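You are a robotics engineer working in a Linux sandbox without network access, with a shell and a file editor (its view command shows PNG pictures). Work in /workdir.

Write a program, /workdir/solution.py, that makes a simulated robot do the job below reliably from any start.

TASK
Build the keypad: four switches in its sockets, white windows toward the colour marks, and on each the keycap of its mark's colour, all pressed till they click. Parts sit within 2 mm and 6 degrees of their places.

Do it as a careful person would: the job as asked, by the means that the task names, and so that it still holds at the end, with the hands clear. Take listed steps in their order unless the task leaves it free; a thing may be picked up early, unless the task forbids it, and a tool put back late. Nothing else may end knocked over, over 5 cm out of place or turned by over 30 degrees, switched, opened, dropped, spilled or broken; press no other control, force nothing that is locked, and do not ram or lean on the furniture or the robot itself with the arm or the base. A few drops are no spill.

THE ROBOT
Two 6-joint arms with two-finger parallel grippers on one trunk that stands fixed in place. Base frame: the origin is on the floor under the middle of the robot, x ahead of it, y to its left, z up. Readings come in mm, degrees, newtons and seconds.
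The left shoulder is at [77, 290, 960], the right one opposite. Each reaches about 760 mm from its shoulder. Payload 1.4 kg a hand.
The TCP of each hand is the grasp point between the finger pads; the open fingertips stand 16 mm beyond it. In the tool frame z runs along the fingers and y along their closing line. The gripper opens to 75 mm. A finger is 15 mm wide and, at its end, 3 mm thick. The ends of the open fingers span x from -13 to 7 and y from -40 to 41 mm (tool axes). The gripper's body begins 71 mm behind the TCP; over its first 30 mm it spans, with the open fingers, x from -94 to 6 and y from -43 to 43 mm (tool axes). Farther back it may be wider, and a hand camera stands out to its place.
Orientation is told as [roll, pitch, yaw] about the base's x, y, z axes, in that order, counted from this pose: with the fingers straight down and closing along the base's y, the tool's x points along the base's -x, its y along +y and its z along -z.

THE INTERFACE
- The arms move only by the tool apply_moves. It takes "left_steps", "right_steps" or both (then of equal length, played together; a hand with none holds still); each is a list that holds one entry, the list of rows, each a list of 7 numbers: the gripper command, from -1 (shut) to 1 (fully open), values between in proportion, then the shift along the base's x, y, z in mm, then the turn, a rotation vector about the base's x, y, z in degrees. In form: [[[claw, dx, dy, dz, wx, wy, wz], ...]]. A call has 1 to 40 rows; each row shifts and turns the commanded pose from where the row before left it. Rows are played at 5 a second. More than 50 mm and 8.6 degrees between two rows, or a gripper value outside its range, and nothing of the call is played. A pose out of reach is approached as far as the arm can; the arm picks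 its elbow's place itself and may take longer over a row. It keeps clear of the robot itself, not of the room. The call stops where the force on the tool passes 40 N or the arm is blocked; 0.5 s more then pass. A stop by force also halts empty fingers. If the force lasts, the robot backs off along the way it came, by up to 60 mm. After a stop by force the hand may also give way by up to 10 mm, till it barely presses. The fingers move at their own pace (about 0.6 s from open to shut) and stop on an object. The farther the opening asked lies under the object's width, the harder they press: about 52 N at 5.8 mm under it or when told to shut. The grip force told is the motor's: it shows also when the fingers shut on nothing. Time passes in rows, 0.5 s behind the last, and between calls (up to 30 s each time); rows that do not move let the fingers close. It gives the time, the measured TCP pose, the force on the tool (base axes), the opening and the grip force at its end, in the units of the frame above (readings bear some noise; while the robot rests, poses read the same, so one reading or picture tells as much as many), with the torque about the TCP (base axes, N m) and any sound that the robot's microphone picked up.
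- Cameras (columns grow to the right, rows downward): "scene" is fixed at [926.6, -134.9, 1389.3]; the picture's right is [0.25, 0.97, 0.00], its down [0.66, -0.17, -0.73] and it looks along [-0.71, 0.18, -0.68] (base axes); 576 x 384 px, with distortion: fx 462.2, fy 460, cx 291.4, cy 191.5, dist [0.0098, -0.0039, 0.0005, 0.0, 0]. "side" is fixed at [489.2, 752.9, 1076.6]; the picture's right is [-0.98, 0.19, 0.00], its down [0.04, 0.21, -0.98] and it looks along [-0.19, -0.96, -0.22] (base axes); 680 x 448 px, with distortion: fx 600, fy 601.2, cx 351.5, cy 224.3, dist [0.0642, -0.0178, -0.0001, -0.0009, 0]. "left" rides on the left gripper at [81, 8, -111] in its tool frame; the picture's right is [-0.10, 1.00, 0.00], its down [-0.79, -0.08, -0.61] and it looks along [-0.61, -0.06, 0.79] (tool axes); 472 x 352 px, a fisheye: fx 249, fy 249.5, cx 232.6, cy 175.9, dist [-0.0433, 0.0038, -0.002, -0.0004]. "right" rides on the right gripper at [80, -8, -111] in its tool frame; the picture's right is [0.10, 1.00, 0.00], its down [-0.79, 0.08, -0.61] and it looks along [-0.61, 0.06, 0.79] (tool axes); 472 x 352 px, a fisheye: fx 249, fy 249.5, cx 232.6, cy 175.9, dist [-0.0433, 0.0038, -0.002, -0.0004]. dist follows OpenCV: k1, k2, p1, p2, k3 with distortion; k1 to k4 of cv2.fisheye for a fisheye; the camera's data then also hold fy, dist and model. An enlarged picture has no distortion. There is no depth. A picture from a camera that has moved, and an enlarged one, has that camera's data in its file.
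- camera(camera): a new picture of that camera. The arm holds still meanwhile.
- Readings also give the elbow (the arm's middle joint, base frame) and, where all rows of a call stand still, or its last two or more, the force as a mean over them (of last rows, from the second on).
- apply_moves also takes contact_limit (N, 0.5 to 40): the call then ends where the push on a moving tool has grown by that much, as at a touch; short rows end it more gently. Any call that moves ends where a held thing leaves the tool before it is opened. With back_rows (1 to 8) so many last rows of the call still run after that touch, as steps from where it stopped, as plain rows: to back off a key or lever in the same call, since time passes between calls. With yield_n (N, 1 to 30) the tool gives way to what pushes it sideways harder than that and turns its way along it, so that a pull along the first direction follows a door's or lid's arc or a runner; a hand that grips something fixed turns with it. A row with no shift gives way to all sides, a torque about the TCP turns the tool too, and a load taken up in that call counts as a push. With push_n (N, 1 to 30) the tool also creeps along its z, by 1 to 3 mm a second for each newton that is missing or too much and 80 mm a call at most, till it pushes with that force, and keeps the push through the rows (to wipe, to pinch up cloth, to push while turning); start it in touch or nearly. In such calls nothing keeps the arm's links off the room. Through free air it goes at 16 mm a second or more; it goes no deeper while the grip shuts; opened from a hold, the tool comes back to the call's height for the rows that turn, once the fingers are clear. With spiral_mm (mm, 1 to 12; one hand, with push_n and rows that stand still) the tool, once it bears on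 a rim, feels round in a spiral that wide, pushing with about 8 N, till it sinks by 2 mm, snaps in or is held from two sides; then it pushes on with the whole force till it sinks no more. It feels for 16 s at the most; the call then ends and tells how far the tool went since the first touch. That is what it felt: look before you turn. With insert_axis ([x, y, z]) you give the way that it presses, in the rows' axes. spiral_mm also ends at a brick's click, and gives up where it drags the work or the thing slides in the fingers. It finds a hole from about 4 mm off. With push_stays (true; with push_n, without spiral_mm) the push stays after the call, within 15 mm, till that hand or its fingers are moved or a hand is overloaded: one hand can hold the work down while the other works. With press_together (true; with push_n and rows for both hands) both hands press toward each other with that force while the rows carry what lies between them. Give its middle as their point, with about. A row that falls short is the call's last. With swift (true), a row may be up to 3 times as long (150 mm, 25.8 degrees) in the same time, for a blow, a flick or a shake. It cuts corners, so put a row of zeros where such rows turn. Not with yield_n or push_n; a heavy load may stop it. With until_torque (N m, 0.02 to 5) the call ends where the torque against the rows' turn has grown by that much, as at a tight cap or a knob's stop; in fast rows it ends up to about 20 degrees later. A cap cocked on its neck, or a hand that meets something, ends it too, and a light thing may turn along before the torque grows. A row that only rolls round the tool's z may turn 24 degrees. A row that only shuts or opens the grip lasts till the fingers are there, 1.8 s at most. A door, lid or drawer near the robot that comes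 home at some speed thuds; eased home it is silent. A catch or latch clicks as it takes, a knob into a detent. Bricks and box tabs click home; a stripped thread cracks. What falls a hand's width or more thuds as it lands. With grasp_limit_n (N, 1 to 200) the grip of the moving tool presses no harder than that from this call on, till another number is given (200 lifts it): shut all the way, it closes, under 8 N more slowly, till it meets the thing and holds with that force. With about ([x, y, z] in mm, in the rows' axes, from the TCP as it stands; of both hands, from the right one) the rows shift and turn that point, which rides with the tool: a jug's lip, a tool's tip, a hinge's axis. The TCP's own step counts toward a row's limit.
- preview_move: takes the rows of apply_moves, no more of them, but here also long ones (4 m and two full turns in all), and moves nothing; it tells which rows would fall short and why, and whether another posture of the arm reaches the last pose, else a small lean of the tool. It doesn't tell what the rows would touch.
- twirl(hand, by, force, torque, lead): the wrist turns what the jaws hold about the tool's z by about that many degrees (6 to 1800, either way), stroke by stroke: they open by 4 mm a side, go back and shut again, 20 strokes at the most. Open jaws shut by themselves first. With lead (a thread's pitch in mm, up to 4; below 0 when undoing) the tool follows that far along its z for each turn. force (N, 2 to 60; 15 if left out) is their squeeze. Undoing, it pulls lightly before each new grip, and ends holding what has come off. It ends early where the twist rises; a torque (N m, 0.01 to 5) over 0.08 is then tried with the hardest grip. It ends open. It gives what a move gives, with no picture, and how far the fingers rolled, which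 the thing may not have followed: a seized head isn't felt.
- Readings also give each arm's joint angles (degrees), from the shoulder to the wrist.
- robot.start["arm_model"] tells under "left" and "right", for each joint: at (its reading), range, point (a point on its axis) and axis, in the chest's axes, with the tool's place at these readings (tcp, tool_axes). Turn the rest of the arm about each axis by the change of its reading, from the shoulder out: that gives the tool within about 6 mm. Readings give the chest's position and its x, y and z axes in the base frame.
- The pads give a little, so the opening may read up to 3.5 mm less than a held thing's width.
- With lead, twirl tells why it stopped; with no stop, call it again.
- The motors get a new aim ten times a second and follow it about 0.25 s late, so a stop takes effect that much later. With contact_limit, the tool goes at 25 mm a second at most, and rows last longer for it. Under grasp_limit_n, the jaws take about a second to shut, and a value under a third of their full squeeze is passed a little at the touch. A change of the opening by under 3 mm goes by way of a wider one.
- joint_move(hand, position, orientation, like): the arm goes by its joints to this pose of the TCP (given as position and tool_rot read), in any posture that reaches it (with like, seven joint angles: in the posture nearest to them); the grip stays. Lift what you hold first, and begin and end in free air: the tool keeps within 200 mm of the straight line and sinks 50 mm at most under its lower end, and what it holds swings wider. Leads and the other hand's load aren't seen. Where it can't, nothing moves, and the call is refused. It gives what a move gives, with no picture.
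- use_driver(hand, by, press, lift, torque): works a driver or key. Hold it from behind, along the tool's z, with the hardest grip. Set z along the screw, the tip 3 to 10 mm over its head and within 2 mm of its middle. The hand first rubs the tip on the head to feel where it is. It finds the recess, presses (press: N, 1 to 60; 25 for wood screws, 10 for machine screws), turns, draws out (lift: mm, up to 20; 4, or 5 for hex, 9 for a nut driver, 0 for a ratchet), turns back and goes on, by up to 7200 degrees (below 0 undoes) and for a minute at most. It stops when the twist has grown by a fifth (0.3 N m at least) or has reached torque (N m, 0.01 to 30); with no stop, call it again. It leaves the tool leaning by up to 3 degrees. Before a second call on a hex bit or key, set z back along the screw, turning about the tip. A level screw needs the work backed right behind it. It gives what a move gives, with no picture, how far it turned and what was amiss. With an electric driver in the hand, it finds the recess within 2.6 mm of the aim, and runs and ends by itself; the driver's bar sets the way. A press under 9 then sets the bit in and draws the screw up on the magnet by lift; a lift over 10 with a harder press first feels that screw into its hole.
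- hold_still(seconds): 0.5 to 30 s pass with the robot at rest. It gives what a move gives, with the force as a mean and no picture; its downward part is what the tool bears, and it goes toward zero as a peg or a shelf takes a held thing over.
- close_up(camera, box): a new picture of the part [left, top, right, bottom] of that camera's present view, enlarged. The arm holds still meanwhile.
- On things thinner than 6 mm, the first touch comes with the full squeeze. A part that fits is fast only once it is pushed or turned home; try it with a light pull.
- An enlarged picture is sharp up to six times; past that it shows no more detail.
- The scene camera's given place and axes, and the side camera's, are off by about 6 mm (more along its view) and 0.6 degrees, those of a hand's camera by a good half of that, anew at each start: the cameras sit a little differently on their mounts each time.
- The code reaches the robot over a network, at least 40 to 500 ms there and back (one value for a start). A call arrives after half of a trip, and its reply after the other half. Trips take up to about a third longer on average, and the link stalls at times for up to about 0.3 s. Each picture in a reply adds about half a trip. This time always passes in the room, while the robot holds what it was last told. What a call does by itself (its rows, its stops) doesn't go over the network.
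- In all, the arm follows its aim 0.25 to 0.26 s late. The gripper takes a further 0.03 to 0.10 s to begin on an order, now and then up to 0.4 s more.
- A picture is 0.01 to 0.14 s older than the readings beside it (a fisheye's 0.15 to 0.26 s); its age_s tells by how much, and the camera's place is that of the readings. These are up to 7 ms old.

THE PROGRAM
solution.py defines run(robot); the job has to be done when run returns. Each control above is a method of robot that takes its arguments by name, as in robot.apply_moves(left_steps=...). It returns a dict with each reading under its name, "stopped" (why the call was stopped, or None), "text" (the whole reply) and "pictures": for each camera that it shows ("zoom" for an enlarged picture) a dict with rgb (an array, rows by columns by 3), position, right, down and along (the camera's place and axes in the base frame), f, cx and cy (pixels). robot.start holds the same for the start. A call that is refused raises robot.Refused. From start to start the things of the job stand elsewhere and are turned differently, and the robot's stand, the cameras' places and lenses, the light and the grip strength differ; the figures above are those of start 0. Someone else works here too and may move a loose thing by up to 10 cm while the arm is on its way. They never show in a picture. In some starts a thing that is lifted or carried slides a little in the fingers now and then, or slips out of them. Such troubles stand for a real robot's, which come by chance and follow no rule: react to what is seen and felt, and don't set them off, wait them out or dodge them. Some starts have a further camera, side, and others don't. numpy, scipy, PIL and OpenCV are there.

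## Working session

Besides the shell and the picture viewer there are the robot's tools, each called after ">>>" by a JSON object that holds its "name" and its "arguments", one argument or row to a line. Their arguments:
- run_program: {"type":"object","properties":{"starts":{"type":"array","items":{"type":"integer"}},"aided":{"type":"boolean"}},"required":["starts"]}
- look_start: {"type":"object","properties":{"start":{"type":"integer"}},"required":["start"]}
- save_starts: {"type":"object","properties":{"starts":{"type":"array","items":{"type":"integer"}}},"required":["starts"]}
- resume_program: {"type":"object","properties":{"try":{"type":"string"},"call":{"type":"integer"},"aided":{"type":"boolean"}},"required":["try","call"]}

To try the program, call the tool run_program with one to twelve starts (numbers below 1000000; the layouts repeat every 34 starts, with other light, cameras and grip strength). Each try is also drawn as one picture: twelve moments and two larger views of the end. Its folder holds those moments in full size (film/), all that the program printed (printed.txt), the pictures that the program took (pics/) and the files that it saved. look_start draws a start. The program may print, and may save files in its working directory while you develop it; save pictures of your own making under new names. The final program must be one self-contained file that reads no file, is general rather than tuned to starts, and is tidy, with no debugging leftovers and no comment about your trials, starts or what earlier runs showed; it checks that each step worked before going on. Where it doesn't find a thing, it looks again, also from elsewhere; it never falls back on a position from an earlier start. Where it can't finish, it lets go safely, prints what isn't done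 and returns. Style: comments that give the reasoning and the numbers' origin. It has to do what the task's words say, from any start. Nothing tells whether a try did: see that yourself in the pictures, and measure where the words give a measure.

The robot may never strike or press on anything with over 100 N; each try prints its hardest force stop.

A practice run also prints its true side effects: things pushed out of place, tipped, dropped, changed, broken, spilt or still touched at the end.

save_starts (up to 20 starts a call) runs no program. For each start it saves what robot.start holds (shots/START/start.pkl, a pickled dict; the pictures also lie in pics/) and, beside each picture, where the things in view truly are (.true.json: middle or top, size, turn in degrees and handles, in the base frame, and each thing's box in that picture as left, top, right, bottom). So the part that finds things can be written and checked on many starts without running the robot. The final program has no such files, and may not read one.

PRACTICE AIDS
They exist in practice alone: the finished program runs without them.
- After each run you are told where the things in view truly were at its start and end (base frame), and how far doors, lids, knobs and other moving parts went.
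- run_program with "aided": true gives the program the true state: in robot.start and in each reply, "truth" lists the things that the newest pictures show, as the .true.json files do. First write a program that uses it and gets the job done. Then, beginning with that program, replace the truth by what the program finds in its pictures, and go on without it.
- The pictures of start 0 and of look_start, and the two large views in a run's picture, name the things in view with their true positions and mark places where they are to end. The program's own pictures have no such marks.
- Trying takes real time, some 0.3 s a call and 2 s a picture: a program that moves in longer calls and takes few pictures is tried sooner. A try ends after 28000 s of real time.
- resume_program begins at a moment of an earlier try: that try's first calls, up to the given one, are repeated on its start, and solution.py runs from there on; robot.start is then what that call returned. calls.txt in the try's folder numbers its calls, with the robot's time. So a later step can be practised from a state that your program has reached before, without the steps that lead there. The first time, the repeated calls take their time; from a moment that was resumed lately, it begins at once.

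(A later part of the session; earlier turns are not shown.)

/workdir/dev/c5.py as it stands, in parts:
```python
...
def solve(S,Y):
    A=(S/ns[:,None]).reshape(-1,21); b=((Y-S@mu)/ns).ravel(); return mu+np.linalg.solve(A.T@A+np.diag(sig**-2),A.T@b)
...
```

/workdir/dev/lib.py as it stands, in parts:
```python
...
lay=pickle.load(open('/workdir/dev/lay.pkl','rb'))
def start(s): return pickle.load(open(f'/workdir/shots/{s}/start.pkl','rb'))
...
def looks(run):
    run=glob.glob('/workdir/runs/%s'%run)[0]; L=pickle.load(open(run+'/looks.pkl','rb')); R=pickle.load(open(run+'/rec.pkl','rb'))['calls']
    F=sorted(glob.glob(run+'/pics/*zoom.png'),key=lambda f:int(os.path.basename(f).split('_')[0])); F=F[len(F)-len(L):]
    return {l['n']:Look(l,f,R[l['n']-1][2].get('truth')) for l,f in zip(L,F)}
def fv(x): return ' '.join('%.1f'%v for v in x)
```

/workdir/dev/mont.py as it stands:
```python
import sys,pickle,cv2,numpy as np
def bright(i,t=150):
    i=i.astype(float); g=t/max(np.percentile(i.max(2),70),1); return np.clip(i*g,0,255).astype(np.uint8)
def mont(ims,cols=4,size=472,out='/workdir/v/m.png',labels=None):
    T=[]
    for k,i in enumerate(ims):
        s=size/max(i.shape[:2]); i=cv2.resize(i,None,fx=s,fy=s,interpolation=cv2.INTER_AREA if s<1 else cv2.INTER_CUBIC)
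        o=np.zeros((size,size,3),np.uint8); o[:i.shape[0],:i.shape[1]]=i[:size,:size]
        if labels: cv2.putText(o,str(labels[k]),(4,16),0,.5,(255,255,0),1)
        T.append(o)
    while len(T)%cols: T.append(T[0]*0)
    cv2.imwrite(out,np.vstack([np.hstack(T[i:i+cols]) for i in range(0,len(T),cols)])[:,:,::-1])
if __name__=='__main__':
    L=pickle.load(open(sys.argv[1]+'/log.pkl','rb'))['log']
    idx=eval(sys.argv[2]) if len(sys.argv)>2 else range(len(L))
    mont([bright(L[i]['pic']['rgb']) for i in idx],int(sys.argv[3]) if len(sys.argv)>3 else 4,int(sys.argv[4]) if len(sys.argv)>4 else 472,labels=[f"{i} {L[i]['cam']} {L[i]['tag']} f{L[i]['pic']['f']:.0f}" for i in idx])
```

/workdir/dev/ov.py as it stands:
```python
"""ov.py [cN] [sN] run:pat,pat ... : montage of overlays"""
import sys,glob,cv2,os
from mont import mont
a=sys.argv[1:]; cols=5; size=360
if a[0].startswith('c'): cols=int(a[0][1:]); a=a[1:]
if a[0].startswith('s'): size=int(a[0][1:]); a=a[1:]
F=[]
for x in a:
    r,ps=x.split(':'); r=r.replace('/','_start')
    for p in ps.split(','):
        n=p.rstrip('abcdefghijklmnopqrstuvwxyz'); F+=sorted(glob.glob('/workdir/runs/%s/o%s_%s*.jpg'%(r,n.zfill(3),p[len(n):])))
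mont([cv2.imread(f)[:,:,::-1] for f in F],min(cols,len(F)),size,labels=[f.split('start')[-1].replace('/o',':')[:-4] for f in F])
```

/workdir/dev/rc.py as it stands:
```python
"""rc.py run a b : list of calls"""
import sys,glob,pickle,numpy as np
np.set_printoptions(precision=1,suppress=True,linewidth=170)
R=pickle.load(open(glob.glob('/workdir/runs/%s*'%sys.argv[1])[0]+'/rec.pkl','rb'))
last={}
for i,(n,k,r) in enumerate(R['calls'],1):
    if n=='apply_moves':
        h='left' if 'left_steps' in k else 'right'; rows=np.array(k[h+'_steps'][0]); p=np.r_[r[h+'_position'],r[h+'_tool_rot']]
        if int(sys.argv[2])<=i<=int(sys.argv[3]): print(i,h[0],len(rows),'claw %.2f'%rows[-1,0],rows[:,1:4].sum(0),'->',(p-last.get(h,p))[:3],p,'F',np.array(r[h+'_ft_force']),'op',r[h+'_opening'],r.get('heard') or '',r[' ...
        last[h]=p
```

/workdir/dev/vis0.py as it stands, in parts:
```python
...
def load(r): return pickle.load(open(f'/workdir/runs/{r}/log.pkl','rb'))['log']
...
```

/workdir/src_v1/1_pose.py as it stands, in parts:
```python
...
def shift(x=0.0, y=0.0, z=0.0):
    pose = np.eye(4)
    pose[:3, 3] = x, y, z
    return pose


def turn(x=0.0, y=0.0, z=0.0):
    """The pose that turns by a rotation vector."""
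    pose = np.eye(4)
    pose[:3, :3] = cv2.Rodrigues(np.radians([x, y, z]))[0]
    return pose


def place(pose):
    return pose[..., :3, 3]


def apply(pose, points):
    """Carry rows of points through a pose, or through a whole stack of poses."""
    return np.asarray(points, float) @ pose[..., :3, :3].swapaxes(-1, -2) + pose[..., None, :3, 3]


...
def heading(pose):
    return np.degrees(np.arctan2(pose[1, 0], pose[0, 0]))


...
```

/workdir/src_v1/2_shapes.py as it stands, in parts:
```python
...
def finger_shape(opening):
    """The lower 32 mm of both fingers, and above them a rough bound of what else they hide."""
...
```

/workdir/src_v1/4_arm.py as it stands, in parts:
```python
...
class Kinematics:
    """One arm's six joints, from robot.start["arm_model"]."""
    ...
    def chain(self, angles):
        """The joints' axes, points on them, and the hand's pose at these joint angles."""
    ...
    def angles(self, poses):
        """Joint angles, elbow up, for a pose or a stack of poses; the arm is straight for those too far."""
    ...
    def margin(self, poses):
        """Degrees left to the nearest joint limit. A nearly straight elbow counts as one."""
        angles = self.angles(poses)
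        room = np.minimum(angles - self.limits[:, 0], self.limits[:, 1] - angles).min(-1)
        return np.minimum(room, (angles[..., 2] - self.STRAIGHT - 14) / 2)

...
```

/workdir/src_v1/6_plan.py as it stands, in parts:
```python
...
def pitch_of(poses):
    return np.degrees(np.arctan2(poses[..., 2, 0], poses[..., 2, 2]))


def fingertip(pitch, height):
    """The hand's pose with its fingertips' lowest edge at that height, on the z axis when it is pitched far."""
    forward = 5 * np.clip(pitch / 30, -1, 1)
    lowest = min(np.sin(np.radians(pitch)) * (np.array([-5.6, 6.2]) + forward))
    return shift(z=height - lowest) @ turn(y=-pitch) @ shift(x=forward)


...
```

```bash
cd /workdir/dev; python3 rc.py 016_start3 97 118 | cut -c1-130; cat > t.py <<'E'
from lib import *
L=looks('016_start3')
for n in (98,100,103,106,109,112,115,118,153):
    l=L[n]; H=inv(l.hold)
    print(n,'low %.1f'%min(apply(H,s.points)[:,2].min() for s in finger_shape(l.opening) if s.colour=='finger'),'h %.0f'%heading(l.pose),[(t['centre'],t['yaw'],t['tilt']) for t in l.truth if t['name'].endswith('switch') and t['centre'][2]>770],[(c['centre'],c['yaw']) for c in l.truth if 'case' in c['name']])
E
python3 t.py
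```

```text
97 r 6 claw -1.00 [ 0.1  0.4 -8.4] -> [ 1.1  0.5 -6.5] [ 503.9 -108.4  795.7   -3.5    0.6  115.8] F [-0.8 -1.5  1.8] op 14.7  
99 r 7 claw -1.00 [ -0.5  -0.  -11.4] -> [ 0.7 -1.  -7.7] [ 504.6 -109.4  788.    -3.5    1.5  116.3] F [-0.8 -0.3  7.2] op 14.7  
101 r 4 claw -1.00 [ 0.  0. 15.] -> [-1.9 -0.2  7.5] [ 502.7 -109.6  795.5   -3.2    1.4  116.4] F [-0.4 -0.3 -1.2] op 14.7  
102 r 8 claw -1.00 [ -0.6  -0.2 -15. ] -> [ 0.4  0.6 -8.2] [ 503.1 -109.   787.3   -3.     0.8  116.2] F [-4.1 -1.7  7.7] op 14.7 
104 r 4 claw -1.00 [ 0.   0.  14.7] -> [ 0.2 -0.9  8.4] [ 503.3 -109.9  795.7   -3.     0.6  116.2] F [-0.8  0.4 -1.5] op 14.7  
105 r 8 claw -1.00 [  0.2  -0.6 -14.7] -> [-0.3  0.3 -8.6] [ 503.  -109.6  787.1   -3.1    0.3  116.4] F [-4.7 -1.4  6.3] op 14.7 
107 r 4 claw -1.00 [ 0.  0. 15.] -> [ 0.2 -0.3  8.8] [ 503.2 -109.9  795.9   -3.     0.2  116.4] F [ 0.3 -0.4 -2.1] op 14.7  
108 r 9 claw -1.00 [ -0.3   0.6 -15. ] -> [-0.5  0.7 -8.5] [ 502.7 -109.2  787.4   -3.3    0.3  116.4] F [-1.4 -1.3  5.5] op 14.7 
110 r 4 claw -1.00 [ 0.   0.  15.1] -> [ 0.6  0.  10.2] [ 503.3 -109.2  797.6   -3.4    0.2  116.4] F [ 4.5  1.9 -0.5] op 14.7  
111 r 9 claw -1.00 [  1.   -1.5 -15.1] -> [  0.1  -0.7 -10.4] [ 503.4 -109.9  787.2   -3.1   -0.3  116.2] F [-2.6  0.7  7.1] op 14
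113 r 4 claw -1.00 [ 0.  0. 15.] -> [0.2 0.7 8.7] [ 503.6 -109.2  795.9   -3.3   -0.3  116.3] F [-0.5  0.3 -1.2] op 14.7  
114 r 9 claw -1.00 [ -1.    1.7 -15. ] -> [-1.2  0.4 -8.6] [ 502.4 -108.8  787.3   -3.8   -0.2  116.7] F [1.8 2.2 8. ] op 14.7  
116 r 4 claw -1.00 [ 0.   0.  14.8] -> [0.4 0.6 8.8] [ 502.8 -108.2  796.1   -3.8   -0.3  116.8] F [-0.2  0.7 -2.6] op 14.7  
117 r 8 claw -1.00 [  1.3  -2.  -14.7] -> [ 1.7 -1.3 -8.4] [ 504.5 -109.5  787.7   -3.8   -0.1  116.6] F [-3.3 -1.4  6.9] op 14.7 
98 low -3.3 h 119 [([508.0, -119.0, 780.0], -61.0, 1)] [([486.0, -98.0, 759.0], -60.0)]
100 low -3.4 h 119 [([509.0, -119.0, 774.0], -60.0, 2)] [([486.0, -98.0, 759.0], -60.0)]
103 low -3.4 h 119 [([507.0, -118.0, 773.0], -60.0, 1)] [([486.0, -98.0, 759.0], -60.0)]
106 low -3.4 h 119 [([506.0, -119.0, 773.0], -60.0, 1)] [([486.0, -98.0, 759.0], -60.0)]
109 low -3.3 h 119 [([506.0, -119.0, 773.0], -60.0, 1)] [([486.0, -98.0, 759.0], -60.0)]
112 low -3.3 h 119 [([507.0, -119.0, 773.0], -60.0, 1)] [([486.0, -98.0, 759.0], -60.0)]
115 low -3.3 h 119 [([506.0, -118.0, 773.0], -60.0, 0)] [([486.0, -98.0, 759.0], -60.0)]
118 low -3.4 h 119 [([508.0, -118.0, 774.0], -60.0, 0)] [([486.0, -98.0, 759.0], -60.0)]
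153 low -0.8 h -60 [([507.0, -120.0, 771.0], -60.0, 1)] [([486.0, -98.0, 759.0], -60.0)]
```

```bash
cd /workdir/dev; awk -F'[][]' '$2>=155 && $2<=352' ../runs/016_start2/dbg.txt | grep -v 'False' | cut -c1-125 | grep -v ' held\| case ' | head -70; cat > t.py <<'E'
from lib import *
L=looks('016_start2'); last=None
for n,l in L.items():
    s=[(t['centre'],t['yaw'],t['tilt']) for t in l.truth or [] if t['name']=='key switch' and (t['tilt']>3)]
    if s and s!=last: print(n,s); last=s
E
python3 t.py
```

```text
[155] SETBACK the switch is not where it was 0.09
[160] identify switch 566.0 80.0 (566 79 756.2 h-137 t100) 0.69
[160] STEP switch (437 145 755.6 h110 t143) left pitch 48>-17 table (420 160 753.9 h-120 t78) cost 19.6 t330
[164]  part 0.78 -1.4 -2.9 2.9 2.7 -0.2 0.9 | miss -2.2 -2.2 -28.6
[166]  part 0.71 -0.2 -0.3 0.2 -0.0 0.2 0.2 | miss -0.3 0.5 -13.3
[168]  part 0.81 -0.3 1.6 0.6 -1.6 -0.1 -0.4 | miss -0.3 1.1 0.3
[169]  grip 14.5
[182]  part 0.92 -0.1 -0.1 4.1 2.5 -2.1 -0.2 | miss -0.2 0.6 -25.9
[182] STEP switch (421 162 758.0 h-122 t75) left pitch -10>30 table (420 160 753.8 h180 t35) cost 9.5 t375
[186]  part 0.89 -1.2 0.7 -2.4 43.7 74.7 24.6 | miss -3.3 0.9 -32.7
[186] SETBACK the switch lies otherwise than it did 0.89
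[186] STEP switch (419 163 755.6 h-30 t74) left pitch 24>-15 table (420 160 753.8 h-0 t35) cost 15.1 t385
[190]  part 0.93 0.5 0.2 0.4 -43.2 -74.4 -24.7 | miss 0.9 -0.9 -28.7
[190] SETBACK the switch lies otherwise than it did 0.93
[190] STEP switch (420 163 756.0 h-121 t74) left pitch 6>45 table (420 160 753.8 h180 t35) cost 10.4 t397
[194]  part 0.67 -0.4 -1.8 -0.2 87.5 150.4 45.2 | miss -0.7 -2.7 -27.3
[194] SETBACK the switch lies otherwise than it did 0.67
[194] STEP switch (419 161 755.8 h58 t77) left pitch -12>30 table (420 140 753.8 h-120 t35) cost 11.1 t409
[198]  part 0.90 -0.3 1.4 -1.7 -42.1 -75.7 -22.0 | miss 1.5 -0.1 -30.5
[198] SETBACK the switch lies otherwise than it did 0.90
[198] STEP switch (419 162 754.1 h-30 t75) left pitch 25>-15 table (420 160 753.8 h-0 t35) cost 16.2 t415
[202]  part 0.91 0.3 0.0 2.0 -43.4 -75.6 -24.3 | miss 0.7 -1.1 -28.1
[202] SETBACK the switch lies otherwise than it did 0.91
[202] STEP switch (420 162 756.1 h-121 t74) left pitch -24>15 table (420 160 753.8 h180 t35) cost 11.0 t427
[206]  part 0.85 -1.8 -0.8 -1.5 -1.3 0.8 -0.1 | miss -2.3 -0.8 -32.4
[208]  part 0.82 0.1 0.9 -1.0 0.7 0.1 0.3 | miss -0.1 1.0 -13.6
[210]  part 0.71 -0.1 -0.4 -0.9 1.0 0.7 0.1 | miss -0.2 1.0 -2.2
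[213]  part 0.68 -0.4 -0.8 -0.4 0.5 0.5 -0.0 | miss -1.1 -1.0 -0.5
[214]  grip 14.5
[229]  part 0.84 -1.9 -0.7 2.3 0.8 -4.8 -0.7 | miss -2.2 -0.4 -24.7
[229] STEP switch (419 160 756.1 h180 t30) left pitch -10>20 key0 (488 10 765.0 h143 t1) cost 1.6 t475
[233]  part 0.94 -2.6 1.2 -0.3 0.0 1.8 -0.5 | miss -3.3 1.4 -31.3
[235]  part 0.94 -0.0 0.1 -0.1 -0.0 -0.0 0.1 | miss 0.8 0.2 -14.9
[237]  part 0.85 0.0 0.2 0.0 -0.2 -0.1 -0.0 | miss 0.7 -0.2 0.4
[238]  grip 14.5
[240] SETBACK the switch has shifted in the fingers too far to be seated 0.83
[241]  grip 14.5
[253]  part 0.93 0.8 -1.0 3.4 0.8 -0.3 -0.6 | miss 0.8 0.4 -21.2
[253] STEP switch (421 159 758.0 h179 t1) left pitch 10>10 key1 (472 21 765.0 h143 t1) cost 0.4 t514
[257]  part 0.98 0.7 1.3 -2.0 0.1 -0.2 -0.0 | miss 1.1 1.8 -32.8
[259]  part 0.94 -0.1 -0.1 0.2 0.1 0.1 0.1 | miss -0.2 0.3 -14.2
[261]  part 0.90 -0.9 -1.1 0.3 -0.0 0.1 -0.2 | miss -0.8 -1.0 0.4
[262]  grip 14.5
[277]  seat switch open 0.92 -0.1 0.1 1.0 -0.4 -0.2 0.1
[282] HEARD snap
[285]  seat switch clicked 1.00 0.2 -0.0 0.2 -0.3 -0.4 0.1
[285] SEATED switch Fmax 14
[285] STEP switch (566 79 756.2 h-137 t100) left pitch 20>42 table (480 160 754.1 h-60 t78) cost 24.5 t563
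[289]  part 0.66 -1.1 -2.6 -0.8 -2.1 -1.3 -1.6 | miss 0.2 -2.4 -31.6
[291]  part 0.71 0.5 1.6 0.4 -4.4 -3.6 -0.4 | miss 1.1 1.1 -11.3
[293]  part 0.73 -0.4 -0.3 0.5 0.3 0.4 0.3 | miss 0.1 0.8 0.3
[294]  grip 14.5
[307] identify switch 481.6 154.5 (487 157 760.6 h-159 t103) 0.64
[307]  part 0.64 5.9 2.2 6.5 74.2 54.6 -9.9 | miss 6.9 -2.0 -25.4
[307] STEP switch (487 157 760.6 h-159 t103) left pitch -3>22 table (440 160 754.1 h0 t78) cost 21.4 t600
[311]  part 0.77 1.1 1.6 -5.0 -82.0 -29.9 22.1 | miss 2.3 -0.1 -34.0
[311] SETBACK the switch lies otherwise than it did 0.77
[311] STEP switch (489 158 755.5 h-69 t102) left pitch -2>22 table (440 160 754.1 h-90 t78) cost 23.2 t610
[315]  part 0.78 -0.2 -0.9 -0.3 0.3 -0.1 0.0 | miss 0.7 -1.5 -30.1
[317]  part 0.83 -0.7 -1.0 0.2 -0.0 -0.1 -0.1 | miss -1.4 -0.2 -14.2
[319]  part 0.86 -0.3 0.0 -0.3 0.0 0.0 0.0 | miss -0.3 -0.2 -0.3
[320]  grip 14.5
[333]  part 0.79 0.6 0.7 4.0 0.8 3.5 0.7 | miss -0.4 0.1 -25.3
[333] STEP switch (440 161 758.1 h-89 t81) left pitch -11>35 table (440 160 753.9 h-90 t35) cost 15.9 t646
[337]  part 0.67 -0.0 0.4 -5.5 1.0 -3.9 -0.4 | miss 1.9 0.4 -35.1
[339]  part 0.67 -0.2 -1.1 0.9 0.3 -0.0 -0.0 | miss 0.1 -1.9 -13.1
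[341] SETBACK the switch is not where it was 0.10
[346] identify switch 444.0 160.0 (443 161 753.5 h8 t77) 0.67
[346] STEP switch (443 161 753.5 h8 t77) left pitch -7>35 table (400 80 753.9 h60 t35) cost 15.8 t668
[350]  part 0.71 -2.4 1.0 1.3 -87.8 -2.4 -22.1 | miss -3.4 -0.1 -26.5
6 [([442.0, 139.0, 758.0], -70.0, 142)]
155 [([572.0, 71.0, 758.0], -49.0, 91), ([442.0, 139.0, 758.0], -70.0, 142)]
171 [([572.0, 71.0, 758.0], -49.0, 91), ([442.0, 139.0, 787.0], -69.0, 143)]
174 [([572.0, 71.0, 758.0], -49.0, 91), ([427.0, 158.0, 784.0], 65.0, 81)]
182 [([572.0, 71.0, 758.0], -49.0, 91), ([427.0, 158.0, 758.0], 60.0, 77)]
216 [([572.0, 71.0, 758.0], -49.0, 91), ([427.0, 157.0, 786.0], 67.0, 77)]
219 [([572.0, 71.0, 758.0], -49.0, 91), ([425.0, 155.0, 789.0], -2.0, 37)]
229 [([572.0, 71.0, 758.0], -49.0, 91), ([425.0, 155.0, 758.0], -1.0, 31)]
240 [([572.0, 71.0, 758.0], -49.0, 91), ([425.0, 155.0, 788.0], -1.0, 32)]
244 [([572.0, 71.0, 758.0], -49.0, 91)]
296 [([572.0, 71.0, 785.0], -59.0, 91)]
299 [([490.0, 156.0, 785.0], -157.0, 75)]
307 [([496.0, 153.0, 758.0], 21.0, 103)]
322 [([495.0, 153.0, 785.0], 20.0, 103)]
325 [([450.0, 155.0, 787.0], 178.0, 79)]
333 [([448.0, 156.0, 758.0], -180.0, 77)]
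449 [([448.0, 156.0, 787.0], -178.0, 77)]
452 [([448.0, 157.0, 786.0], -153.0, 74)]
462 [([452.0, 157.0, 758.0], 29.0, 103)]
```

```bash
cd /workdir/dev; cat > t.py <<'E'
from lib import *
R=pickle.load(open('idb.pkl','rb')); G={}
for r,n,k,t,out,dist in R:
    F=[(f[0]+.5*f[1]-.12*i,f[0],i) for i,Fs in enumerate(out) for f in Fs if f[0]>.55]
    m=max(F) if F else (0,0,0)
    cls=k[-6:]+(' none' if t is None else ' up' if t['tilt']<5 else ' tipped')+(' near' if dist<230 else ' mid' if dist<420 else ' far')
    G.setdefault(cls,[]).append(m)
for c,V in sorted(G.items()):
    V=sorted(V,reverse='none' in c); print(c,len(V),' '.join('%.2f/%.2f%s'%(m,s,'t'*i) for m,s,i in V[:12]))
E
python3 t.py
```

```text
keycap none far 3 1.04/0.72 0.82/0.62t 0.43/0.71
keycap none mid 5 1.86/1.00 1.79/1.00 0.92/0.60 0.00/0.00 0.00/0.00
keycap none near 2 1.06/0.79 0.00/0.00
keycap up far 4 1.73/1.00 1.78/0.89 1.80/1.00 1.84/1.00
keycap up mid 33 1.23/0.94 1.47/1.00 1.58/1.00 1.64/1.00 1.65/0.87 1.71/1.00 1.72/1.00 1.73/1.00 1.73/1.00 1.73/1.00 1.74/1.00 1.74/1.00
keycap up near 2 0.92/0.85 1.17/0.62
switch none far 38 1.40/0.85 1.24/0.62t 1.17/0.60t 1.12/0.58t 1.08/0.77t 0.89/0.60t 0.86/0.58t 0.79/0.70t 0.76/0.67t 0.67/0.59t 0.00/0.00 0.00/0.00
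switch none mid 57 1.81/0.97 1.65/0.92 1.60/0.84 1.07/0.62t 1.00/0.58t 0.86/0.77t 0.76/0.69t 0.74/0.62 0.52/0.57t 0.51/0.55t 0.00/0.00 0.00/0.00
switch none near 5 1.20/0.73 1.11/0.69 0.00/0.00 0.00/0.00 0.00/0.00
switch tipped far 1 1.61/0.93t
switch tipped mid 4 1.03/0.69t 1.20/0.73t 1.29/0.95t 1.32/0.82t
switch tipped near 5 0.91/0.67t 1.06/0.66t 1.24/0.81t 1.36/0.85t 1.48/0.86t
switch up far 5 1.64/0.84 1.69/0.86 1.77/0.89 1.78/0.97 1.84/0.98
switch up mid 28 1.11/0.80 1.52/0.77 1.56/0.85 1.58/0.82 1.58/0.81 1.62/0.82 1.63/0.80 1.65/0.88 1.65/0.88 1.68/0.86 1.68/0.88 1.70/0.87
switch up near 6 1.06/0.63 1.08/0.69 1.08/0.83 1.12/0.76 1.30/0.75 1.49/0.84
```

```bash
cd /workdir/dev; awk -F'[][]' '$2>=131 && $2<=160' ../runs/016_start0/dbg.txt | grep -v 'False' | cut -c1-125 | grep 'STEP\|SETB\|ident'; grep -B30 -m1 'STEP' ../runs/016_start0/dbg.txt | grep 'identify switch' | grep -v False;  echo; awk -F'[][]' '$2>=595 && $2<=612' ../runs/016_start6/dbg.txt | cut -c1-125; echo; head -8 ../runs/016_start3/dbg.txt; tail -7 ../runs/016_start7/dbg.txt; python3 ov.py c5 s350 016/6:606h,609f,612h 016/3:21f 016/7:$(grep 'seat blue' ../runs/016_start7/dbg.txt | tail -1 | cut -c2-4)s
```

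```text
[133] SETBACK no part that is wanted lies within reach 0.94
[140] identify switch 438.0 70.0 (441 74 753.5 h112 t78) 0.83
[150] identify yellow keycap 488.0 -154.0 (491 -155 748.9 h49 t0) 1.00
[151] identify blue keycap 550.0 -98.0 (555 -98 747.3 h16 t0) 0.87
[154] identify red keycap 580.0 4.0 (583 8 752.4 h17 t0) 0.94
[44] identify switch 380.0 22.0 (378 18 757.3 h101 t0) 0.84
[45] identify switch 312.0 76.0 (311 71 755.0 h-100 t1) 0.81
[47] identify switch 388.0 148.0 (386 147 755.3 h134 t1) 0.88
[48] identify switch 362.0 64.0 (363 67 755.7 h3 t1) 0.80

[595]  part 0.99 -0.1 0.1 -0.0 0.0 -0.1 -0.1 | miss -0.7 0.0 -14.6
[597]  part 0.88 -0.3 -0.1 -0.1 0.1 -0.4 -0.3 | miss -0.0 -0.9 0.3
[598]  grip 17.2
[600]  held 0.76 0.0 0.1 -0.2 -1.3 0.3 0.2 | at  F-2
[603] case right 0.81 0.0 -0.3 0.3 -0.2 0.1 -0.2
[603]  held 0.63 -0.1 -0.2 -0.0 -1.2 -0.2 -1.1 | at 0.2 0.2 23.3 -0.9 -0.3 -1.3 F0
[605]  held 0.77 0.0 -0.1 0.1 -0.5 -0.5 -0.4 | at 0.2 0.9 15.9 -0.7 -0.5 -0.9 F0
[607]  held 0.60 0.1 0.1 0.1 0.2 0.2 -0.1 | at 0.9 0.4 7.1 0.2 0.0 -0.3 F-0
[609]  held 0.32 0.0 0.0 0.0 0.0 0.0 0.0 | at 0.9 -0.3 0.2 0.2 -0.1 -0.3 F3
[609] SETBACK the blue keycap is not made out between the fingers 0.32
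[610]  grip 17.2

[6] spot_case False
[10] spot_case False
[14] spot_case False
[20] spot_case (472 -96 768.0 h-66 t0)
[21] SETBACK the case is not where it was 0.53
[25] spot_case False
[29] spot_case (500 -82 768.0 h120 t0)
[30] case right 0.99 -0.6 -0.0 1.6 2.5 -3.0 -3.0
[429] case right 0.86 1.0 1.1 0.0 -0.1 0.0 -0.0
[430] case right 0.73 -0.1 -0.1 0.2 0.2 0.0 -0.2
[430]  seat yellow keycap clicked 1.00 0.1 0.0 0.2 0.3 0.8 0.1
[431]  seat blue keycap clicked 0.85 -0.3 -0.1 0.8 -2.1 0.1 6.1
[432]  seat red keycap clicked 0.81 -0.7 0.0 0.8 -0.2 -0.8 2.1
[433]  seat green keycap clicked 1.00 -0.2 -0.0 -0.1 0.2 0.3 -1.2
[435] END [] cpu 97 real 730
```

View /workdir/v/m.png

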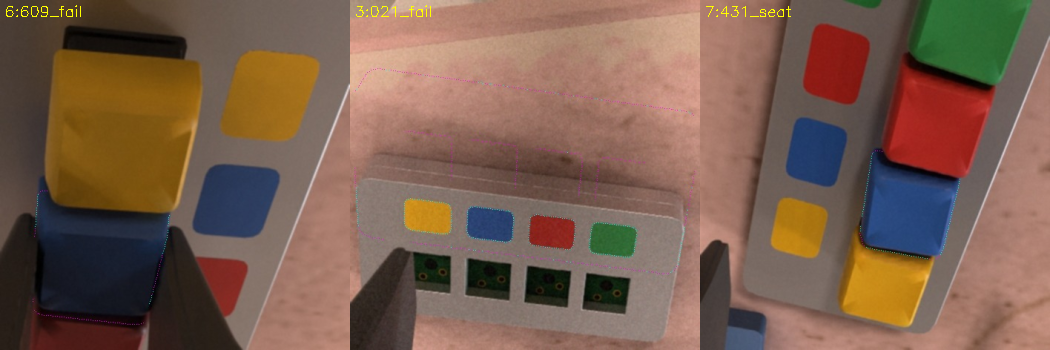

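```bash
cd /workdir/dev; cat > t.py <<'E'
from lib import *
for r,a,b in (('016_start0',555,580),('016_start4',604,628),('016_start7',370,392)):
    R=pickle.load(open(f'/workdir/runs/{r}/rec.pkl','rb'))['calls']; print(r); last=None
    for i,(n,k,x) in enumerate(R,1):
        if a<=i<=b or i>len(R)-2:
            if x.get('heard'):
                h='left' if 'left_steps' in k else 'right'; print('  ',i,'heard',x['heard'],np.array(k[h+'_steps'][0])[:,1:4].sum(0),x[h+'_ft_force'],x[h+'_opening'])
            if n=='close_up':
                s=' '.join('%s%d,%d,%d/%d'%(t['name'][0],*t['centre'],t['tilt']) for t in x['truth'] if ('keycap' in t['name'] or t['name']=='key switch') and 765<t['centre'][2]<800)
                if s!=last: print('  ',i,s); last=s
E
python3 t.py
```

```text
016_start0
   555 k404,-60,769/0 k441,-54,769/0 k423,-57,769/0 k460,-51,769/0 g460,-51,779/0 r442,-54,797/1 y404,-60,779/0
   557 k404,-60,769/0 k441,-54,769/0 k423,-57,769/0 k460,-51,769/0 g460,-51,779/0 r443,-56,787/1 y404,-60,779/0
   559 k404,-60,769/0 k441,-54,769/0 k423,-57,769/0 k460,-51,769/0 g460,-51,779/0 r443,-56,783/1 y404,-60,779/0
   560 heard pop [ 0.    0.   14.38] [0.5, -0.1, -2.0] 16.8
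   562 k405,-61,769/0 k443,-55,769/0 k424,-58,769/0 k462,-52,769/0 g462,-51,779/0 r443,-55,780/1 y405,-61,779/0
   566 k405,-61,769/0 k443,-55,769/0 k424,-58,769/0 k462,-52,769/0 g462,-51,779/0 r443,-55,781/0 y405,-61,779/0
   571 heard snap [ 0.  0. -3.] [-5.5, -3.4, 10.3] 0.0
   574 k405,-61,769/0 k443,-55,769/0 k424,-58,769/0 k462,-52,769/0 g462,-51,779/0 r443,-55,779/0 y405,-61,779/0
016_start4
   610 heard pop [ 0.  0. 59.] [0.6, 0.0, -2.3] 0.0
   612 k475,-2,769/0 k490,33,770/0 k483,16,769/0 k498,51,769/0 r490,33,781/0
   618 heard snap [ 0.  0. -3.] [-2.3, -1.8, 9.1] 0.0
   621 k475,-2,769/0 k490,33,769/0 k483,16,769/0 k498,51,769/0 r490,33,779/0
016_start7
   371 k360,65,769/0 k316,27,769/0 k331,40,769/0 k345,52,769/0 b345,52,779/0 y360,65,779/0
   373 k360,65,769/0 k316,27,769/0 k331,40,769/0 k345,52,769/0 r329,40,795/1 b345,52,779/0 y360,65,779/0
   375 k360,65,769/0 k316,27,769/0 k331,40,769/0 k345,52,769/0 r329,40,786/1 b345,52,779/0 y360,65,779/0
   376 heard pop [ 0.94 -0.12 -7.5 ] [-0.7, -0.7, 3.3] 17.0
   377 k359,65,769/0 k316,28,769/0 k330,40,769/0 k345,53,769/0 r330,40,781/2 b345,53,779/0 y359,65,779/0
   381 k359,65,769/0 k316,28,769/0 k330,40,769/0 k345,53,769/0 r331,40,781/0 b345,53,779/0 y359,65,779/0
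   386 heard snap [ 0.  0. -3.] [-1.4, -1.8, 8.8] 0.6
   389 k359,65,769/0 k316,28,769/0 k330,40,769/0 k345,53,769/0 r330,40,779/0 b345,53,779/0 y359,65,779/0
```

```bash
cd /workdir/dev; awk -F'[][]' '$2>=560 && $2<=622' ../runs/016_start4/dbg.txt | cut -c1-110 | grep -v ' part '; python3 rc.py 016_start4 578 619 | awk '{print $1,$6,$7,$8,$9,$10,$11,$12,$13,$14,$(NF-5),$(NF-4),$(NF-3),$(NF-2),$(NF-1),$NF}' | cut -c1-100; python3 - <<'E'
import pickle
R=pickle.load(open('/workdir/runs/016_start4/rec.pkl','rb'))['calls']
for i in (610,618): print([l for l in R[i-1][2]['text'].splitlines() if 'left_' not in l and 'right_' not in l and 'chest' not in l])
E
```

```text
[561]  held 0.72 0.5 -0.0 0.0 -0.7 -0.6 0.8 | at  F-2
[564] case right 0.87 -0.4 0.1 -0.4 -0.0 0.1 0.2
[564]  held 0.78 0.0 0.0 -0.0 0.2 0.1 0.3 | at -1.2 0.5 24.2 -0.0 -0.0 0.4 F-1
[566]  held 0.84 0.0 0.0 0.0 0.0 -0.1 -0.2 | at 0.2 -0.5 17.4 -0.1 -0.3 0.2 F1
[568]  held 0.84 0.0 -0.1 0.0 -0.5 -0.2 -0.5 | at -0.1 -0.3 8.7 -0.2 -0.5 -0.5 F1
[570]  held 0.70 -0.0 0.1 -0.0 0.3 -0.2 0.2 | at 0.9 -0.2 1.3 0.2 -0.5 -0.1 F5
[574]  seat red keycap open 0.91 0.3 0.1 1.4 -0.1 -1.7 -5.1
[592] case right 0.75 -7.4 -6.1 -0.5 0.2 0.1 -2.1
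[592] case right 0.75 -7.4 -6.1 -0.5 0.2 0.1 -2.1
[592]  seat red keycap open 0.82 -0.1 0.0 1.6 -0.7 -1.8 -0.3
[610] HEARD pop
[612]  seat red keycap open 0.92 0.3 0.2 1.4 -0.2 -2.0 -1.6
[618] HEARD snap
[621]  seat red keycap clicked 0.91 0.3 0.0 0.3 -0.2 -1.9 -1.2
[621] SEATED red keycap Fmax 28
[621] STEP yellow keycap (441 265 748.4 h-15 t1) left pitch 0>0 table (440 80 748.6 h-75 t0) cost 7.6 t819
578 [ 0. 0. -3.] -> [ 0. 0.2 -0.8] [ 0.6 -1. 3.9] op 0.0
579 [ 0. 0. -3.] -> [ 0.5 -0.2 -0.5] F [-3.9 -2.5 6.7] op 0.0
580 [ 0. 0. -3.] -> [ 1.4 2. -0.7] [-1.5 -2. 8. ] op 0.0
581 [ 0. 0. -3.] -> [ 3.5 2.6 -0.6] F [-0.2 -0.6 5.7] op 0.0
582 [ 0. 0. -3.] -> [ 3.1 1.6 -1.7] [ 0.9 -0.3 5.4] op 0.0
583 [ 0. 0. -3.] -> [ 1. 1.2 -2. F [1.1 0.5 4.7] op 0.0
584 [ 0. 0. -3.] -> [ 1.1 1.1 -1.9] F [-2.1 -1.6 5.8] op 0.0
585 [ 0. 0. -3.] -> [ 1. 0.8 -2. F [-1.7 -0.8 5.9] op 0.0
586 [ 0. 0. -3.] -> [ 0.7 1. -1.3] F [-0.4 0. 7.5] op 0.0
587 [ 0. 0. -3.] -> [ 1.1 1.2 -2.2] F [-1.1 -0.8 8.4] op 0.0
588 [ 0. 0. -3.] -> [ 0.7 1.1 -1.6] F [-0.5 0.5 9.3] op 0.0
589 [ 0. 0. 50.] -> [-13.8 -12.6 32.3] [500.2 [ 7.8 5.2 -1.2] op 0.0
590 [0. 0. 0.] -> [-0.1 -1.1 -0.6] [500.1 33.4 [ 3.7 1.2 -1.2] op 28.1
593 [0. 0. 0.] -> [0.5 0.6 1.5] [500.6 34. F [-2.3 -1.3 -0.3] op 0.0
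594 [ -7.1 -7.2 -16. ] -> [ -7.4 -6.9 [ 3.4 2.1 -0.2] op 0.0
595 [ 0. 0. -3.] -> [ 0.3 0. -0.5] F [3.3 1.5 1.5] op 0.0
596 [ 0. 0. -3.] -> [-0.2 -0.2 -0.8] [493.3 F [-0.7 -0.4 5.3] op 0.0
597 [ 0. 0. -3.] -> [-0.1 0.9 -0.6] [493.2 F [-4. -3.7 6.4] op 0.0
598 [ 0. 0. -3.] -> [ 5.5 4.4 -1. [ 0.3 -0.4 4.9] op 0.0
599 [ 0. 0. -3.] -> [ 1.9 2. -2.1] [ 0.7 -0.3 5.6] op 0.0
600 [ 0. 0. -3.] -> [ 0.7 0.3 -1.2] [-3.7 -2.3 8. ] op 0.0
601 [ 0. 0. -3.] -> [ 2.2 2.7 -2.9] F [1. 0.7 3.9] op 0.0
602 [ 0. 0. -3.] -> [ 0.6 0.9 -1.9] F [-0.3 1.3 5.6] op 0.0
603 [ 0. 0. -3.] -> [ 0.1 0. -1. F [0.3 0.6 9.1] op 0.0
604 [ 0. 0. -3.] -> [ 0. 0.1 -0.5] F [-1.5 -1.9 11.2] op 0.0
605 [ 0. 0. -3.] -> [-0.9 1.3 -0.7] [503.3 F [-7. -5.5 15.9] op 0.3
606 [ 0. 0. -3.] -> [-0.5 0.5 -0.5] [502.8 [-3.2 -4.3 18. ] op 0.3
607 [ 0. 0. -3.] -> [ 0. 0.4 -0.9] F [-9.3 -8.4 22.5] op 0.3
608 [ 0. 0. -3.] -> [ 0.2 0.1 -0.8] F [-6.9 -9.5 26.6] op 0.3
609 [ 0. 0. -3.] -> [-0.5 0. -1.9] [502.5 -9.8 -12. 28. ] op 0.5
610 [ 0. 0. 59.] -> [ -9.6 -13.2 31.1] 0.6 0. -2.3] op 0.0 pop
611 [0. 0. 0.] -> [ 0.7 -0.3 0.8] [493.6 F [-0.6 -0.6 -1.5] op 28.1
613 [0. 0. 0.] -> [0.3 0.2 0.9] [493.9 27.2 F [-3.2 -1.3 -0.3] op 0.0
614 [ -2. -3.8 -13.8] -> [ -2.6 -4.7 -12.9] F [0. 0.7 1.8] op 0.0
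615 [ 0. 0. -3.] -> [ 1. -0.5 -3.1] F [1.3 1.5 1.6] op 0.0
616 [ 0. 0. -3.] -> [ 0. 0.4 -1. F [-1.2 0.2 4.1] op 0.0
617 [ 0. 0. -3.] -> [-0.6 1.2 -1. ] F [-3.1 -2.8 9.3] op 0.0
618 [ 0. 0. -3.] -> [ 0.2 0.9 -1. [-2.3 -1.8 9.1] op 0.0 snap
619 [ 0. 0. 26.] -> [-2.1 -2. 17. ] [ 0.7 -0.1 -2.3] op 0.0
['clock: 1238.9', "right joints allow a turn about the tool's z of: [150.0, -90.0]", 'heard: pop']
['clock: 1253.1', "right joints allow a turn about the tool's z of: [150.0, -90.0]", 'heard: snap']
```

```bash
cd /workdir/dev; cat > t.py <<'E'
from lib import *
def rd(r,h):
    M=shift(*r[h+'_position']); M[:3,:3]=Rotation.from_euler('xyz',r[h+'_tool_rot'],degrees=True).as_matrix(); return M
X=[];Y=[];S=[]
for d in sorted(glob.glob('/workdir/runs/01[56]*')):
    R=pickle.load(open(d+'/rec.pkl','rb')); K={h:Kinematics(R['start'],h) for h in ('left','right')}; seq=[]
    for i,(n,k,r) in enumerate(R['calls']+[('x',{},{})]):
        h='left' if 'left_steps' in k else 'right'
        rows=np.array(k[h+'_steps'][0]) if n=='apply_moves' else None
        if rows is not None and np.allclose(rows[:,1:].sum(0),[0,0,-3,0,0,0]) and rows[0,0]==-1:
            seq.append((h,r,R['calls'][i-1][2]))
        elif seq:
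            h=seq[0][0]; a,b=seq[0][2],seq[-1][1]; A,B=rd(a,h),rd(b,h); ax,pts,_=K[h].chain(K[h].angles(A@shift(z=-16)))
            J=np.c_[np.radians(np.cross(ax,place(A)-pts)),ax].T
            lag=np.linalg.solve(J,np.r_[0,0,-3*len(seq),0,0,0]-gap(A,B))
            W=lambda r:np.r_[r[h+'_ft_force'],r[h+'_ft_torque']]
            dW=W(b)-W(a); tau=-(np.cross(ax,place(A)-pts)@dW[:3]/1000+ax@dW[3:])
            X.append(lag);Y.append(tau); g=gap(A,B); u=place(A)[:2]-K[h].foot[:2]; u/=norm(u)
            S.append((d.split('start')[-1],i,len(seq),pitch_of(A@shift(z=-16)),g[:2]@u,g[2],dW[:2]@u,dW[2],J,u)); seq=[]
X=np.array(X);Y=np.array(Y); k=(X*Y).sum(0)/(X*X).sum(0); print(len(X),'K',k,'corr',[round(np.corrcoef(X[:,j],Y[:,j])[0,1],2) for j in range(6)])
k=np.array([k[1],k[1],k[2],k[3],k[3],k[3]])
for s in sorted(S,key=lambda s:-abs(s[4]))[:14]+S[:8]:
    J=s[8]; C=J@np.diag(1/k)@np.radians(1)**-1*0 if 0 else J@np.diag(1/k)@(np.degrees(J[:3]).T/1000)
    print(s[0],s[1],'n%d p%.0f drift %.1f dz %.1f Fr %.1f Fz %.1f'%s[2:8],'| C r %.2f z %.2f rot %.2f'%(C[:2,2]@s[9],C[2,2],norm(C[3:,2])))
E
python3 t.py
```

```text
69 K [ 3.23  6.29  2.58  0.06  0.19 -0.15] corr [np.float64(0.6), np.float64(0.76), np.float64(0.2), np.float64(-0.02), np.float64(0.58), np.float64(-0.17)]
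4 588 n12 p38 drift 18.9 dz -18.9 Fr -0.1 Fz 8.5 | C r 6.19 z 4.03 rot 1.71
4 609 n15 p38 drift 15.5 dz -17.3 Fr -19.0 Fz 28.2 | C r 6.38 z 4.07 rot 1.74
17 564 n5 p47 drift 4.3 dz -9.0 Fr 5.4 Fz 3.0 | C r 6.95 z 5.96 rot 2.16
2 146 n2 p5 drift 1.8 dz -2.8 Fr -4.9 Fz 3.5 | C r 1.15 z 1.39 rot 0.55
4 618 n4 p38 drift 1.7 dz -6.1 Fr -3.3 Fz 7.3 | C r 6.45 z 4.08 rot 1.75
3 435 n4 p25 drift 1.6 dz -5.0 Fr -2.8 Fz 9.4 | C r 1.78 z 1.36 rot 0.65
7 131 n3 p1 drift 1.4 dz -4.9 Fr -3.7 Fz 8.6 | C r 1.10 z 1.11 rot 0.68
7 386 n3 p23 drift -1.4 dz -5.4 Fr -1.8 Fz 7.6 | C r 4.33 z 1.78 rot 1.02
5 312 n5 p-0 drift -1.3 dz -7.8 Fr 2.1 Fz 11.9 | C r 1.20 z 1.59 rot 0.76
4 826 n4 p23 drift 1.3 dz -5.5 Fr -1.8 Fz 7.5 | C r 3.56 z 1.80 rot 0.88
4 679 n4 p17 drift 1.3 dz -4.8 Fr -2.7 Fz 11.6 | C r 2.10 z 1.27 rot 0.52
6 656 n6 p12 drift -1.3 dz -9.1 Fr 1.6 Fz 15.6 | C r 0.54 z 1.07 rot 0.17
4 132 n3 p23 drift 1.1 dz -5.1 Fr -7.7 Fz 2.2 | C r 3.14 z 1.68 rot 0.81
9 307 n3 p20 drift -1.1 dz -3.6 Fr -0.1 Fz 8.8 | C r 2.12 z 1.36 rot 0.56
1 127 n2 p-0 drift 0.4 dz -4.7 Fr -0.1 Fz 1.7 | C r -2.63 z 0.96 rot 0.66
1 158 n2 p21 drift 0.3 dz -5.4 Fr 0.2 Fz 1.1 | C r 3.50 z 1.03 rot 0.79
1 193 n2 p25 drift 0.7 dz -4.3 Fr -1.0 Fz 10.9 | C r 4.65 z 1.51 rot 1.08
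1 322 n2 p0 drift 0.4 dz -5.6 Fr -3.1 Fz 3.0 | C r -2.45 z 0.83 rot 0.62
1 357 n3 p15 drift -1.0 dz -5.8 Fr -1.2 Fz 18.6 | C r 2.00 z 0.59 rot 0.43
1 465 n2 p30 drift -1.0 dz -4.2 Fr -4.2 Fz 18.5 | C r 5.76 z 2.27 rot 1.39
9 88 n3 p15 drift -0.7 dz -5.8 Fr 2.8 Fz 2.8 | C r 0.99 z 1.11 rot 0.26
9 120 n3 p20 drift 0.1 dz -5.9 Fr 0.6 Fz 4.7 | C r 2.06 z 1.34 rot 0.55
```

```bash
cd /workdir/dev; cat > t.py <<'E'
from lib import *
def rd(r,h):
    M=shift(*r[h+'_position']); M[:3,:3]=Rotation.from_euler('xyz',r[h+'_tool_rot'],degrees=True).as_matrix(); return M
R=pickle.load(open('/workdir/runs/016_start4/rec.pkl','rb')); h='right'; K=Kinematics(R['start'],h)
for a,b in ((576,585),(594,609)):
  A=rd(R['calls'][a-1][2],h); q0=K.angles(A@shift(z=-16)); print('q',q0)
  for i in list(range(a+1,b+1))[::1 if a<590 else 3]:
    r=R['calls'][i-1][2]; B=rd(r,h); q=K.angles(B@shift(z=-16)); qc=K.angles(shift(z=-3*(i-a))@A@shift(z=-16)); ax,pts,_=K.chain(q)
    F,T=np.array(r[h+'_ft_force']),np.array(r[h+'_ft_torque']); tau=-(np.cross(ax,place(B)-pts)@F/1000+ax@T)
    print(i,'dq',fv(q-q0),'| lag',fv(qc-q),'| tau',tau,'| F',F[2])
E
python3 t.py
```

```text
q [ 32.43  53.2   73.31  22.85  66.51 -30.07]
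577 dq 0.0 0.1 0.7 -1.2 0.1 -0.0 | lag -0.0 0.2 -0.6 0.7 -0.1 0.0 | tau [ 0.41  0.04 -1.13 -1.    0.01 -0.08] | F 1.7
578 dq 0.1 0.2 0.7 -1.3 0.1 0.0 | lag -0.1 0.4 -0.4 0.3 -0.1 -0.0 | tau [ 0.6   2.07  1.23  0.34 -0.04  0.08] | F 3.9
579 dq 0.0 0.2 1.0 -1.7 0.0 0.0 | lag -0.0 0.7 -0.5 0.3 -0.0 -0.0 | tau [-0.18  2.81  0.66 -0.41  0.32 -0.12] | F 6.7
580 dq 0.0 0.3 1.4 -3.0 -0.3 -0.0 | lag -0.0 0.9 -0.7 1.1 0.3 0.0 | tau [ 0.41  3.87  1.8   0.21  0.15 -0.04] | F 8.0
581 dq -0.0 0.5 1.7 -4.7 -0.5 -0.0 | lag 0.0 1.0 -0.9 2.4 0.5 0.0 | tau [ 0.21  3.03  1.74  0.49  0.21 -0.02] | F 5.7
582 dq -0.1 0.9 1.6 -5.9 -0.6 -0.1 | lag 0.1 0.9 -0.7 3.1 0.6 0.1 | tau [ 0.47  3.01  1.95  0.65  0.12 -0.03] | F 5.4
583 dq -0.0 1.2 1.7 -6.7 -0.6 -0.1 | lag 0.0 0.9 -0.7 3.5 0.6 0.1 | tau [ 0.19  2.76  1.94  0.74  0.14 -0.01] | F 4.7
584 dq 0.0 1.5 1.8 -7.4 -0.6 -0.1 | lag -0.0 1.0 -0.6 3.8 0.6 0.1 | tau [ 0.02  2.77  1.12  0.1   0.26 -0.06] | F 5.8
585 dq -0.1 1.9 1.9 -8.2 -0.9 -0.1 | lag 0.1 1.0 -0.6 4.1 0.9 0.1 | tau [-0.2   2.98  1.42  0.29  0.3  -0.03] | F 5.9
q [ 32.45  50.83  78.77  18.95  67.88 -28.01]
595 dq -0.0 -0.0 0.3 -0.5 -0.0 0.1 | lag 0.0 0.4 -0.1 0.0 0.0 -0.1 | tau [ 0.42  1.4   1.69  0.95 -0.15  0.15] | F 1.5
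598 dq -0.0 0.6 0.7 -3.4 -0.6 0.2 | lag 0.0 0.7 -0.1 1.6 0.6 -0.2 | tau [ 0.29  2.58  1.57  0.47  0.17 -0.04] | F 4.9
601 dq 0.0 1.8 0.8 -6.4 -0.9 0.2 | lag -0.0 0.6 0.2 3.1 0.9 -0.2 | tau [ 0.02  2.29  1.67  0.65  0.2  -0.02] | F 3.9
604 dq 0.0 2.2 1.1 -7.6 -1.2 0.2 | lag -0.0 1.2 0.1 3.0 1.2 -0.2 | tau [ 0.36  5.62  2.89  0.71  0.32 -0.03] | F 11.2
607 dq -0.2 2.6 1.0 -8.0 -2.6 0.6 | lag 0.2 1.8 0.3 2.2 2.6 -0.6 | tau [ 0.51 10.04  3.33 -0.08  0.94 -0.13] | F 22.5
```

```bash
cd /workdir/dev; cat > t.py <<'E'
from lib import *
st=start(0); K={h:Kinematics(st,h) for h in ('left','right')}
print(type(lay),list(lay.items())[0] if isinstance(lay,dict) else lay[0]) if 0 else None
out=[]
for s in range(34):
    T=lay[s]; T=T if isinstance(T,list) else list(T.values())
    c=[t for t in T if isinstance(t,dict) and t['name']=='keypad case'][0]; C=shift(*c['centre'][:2],768)@turn(z=c['yaw']+180); row=[]
    for h,k in K.items():
        w=0
        for x in KEY_X[[0,3]]:
            p=apply(C,[[x,SOCKET_Y,12]])[0]; b=np.degrees(np.arctan2(*(p-k.foot)[1::-1]))
            ok=[q for q in range(-10,60,2) if min(k.margin(np.array([shift(*p)@shift(z=z)@turn(z=b)@fingertip(q,0) for z in (0,25)])))>2]
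            w=max(w,min(ok) if ok else 99)
        row.append(w)
    out.append('%d:%d/%d'%(s,*row))
print(' '.join(out))
E
python3 t.py 2>&1 | tail -5
```

```text
0:14/0 1:0/24 2:12/14 3:32/2 4:10/24 5:8/12 6:26/16 7:0/0 8:26/2 9:16/28 10:0/0 11:28/8 12:0/2 13:12/22 14:0/36 15:38/12 16:22/8 17:24/38 18:0/10 19:8/20 20:0/34 21:0/24 22:24/20 23:10/0 24:10/10 25:0/16 26:0/0 27:10/0 28:10/0 29:6/28 30:0/24 31:6/0 32:10/8 33:14/22
```

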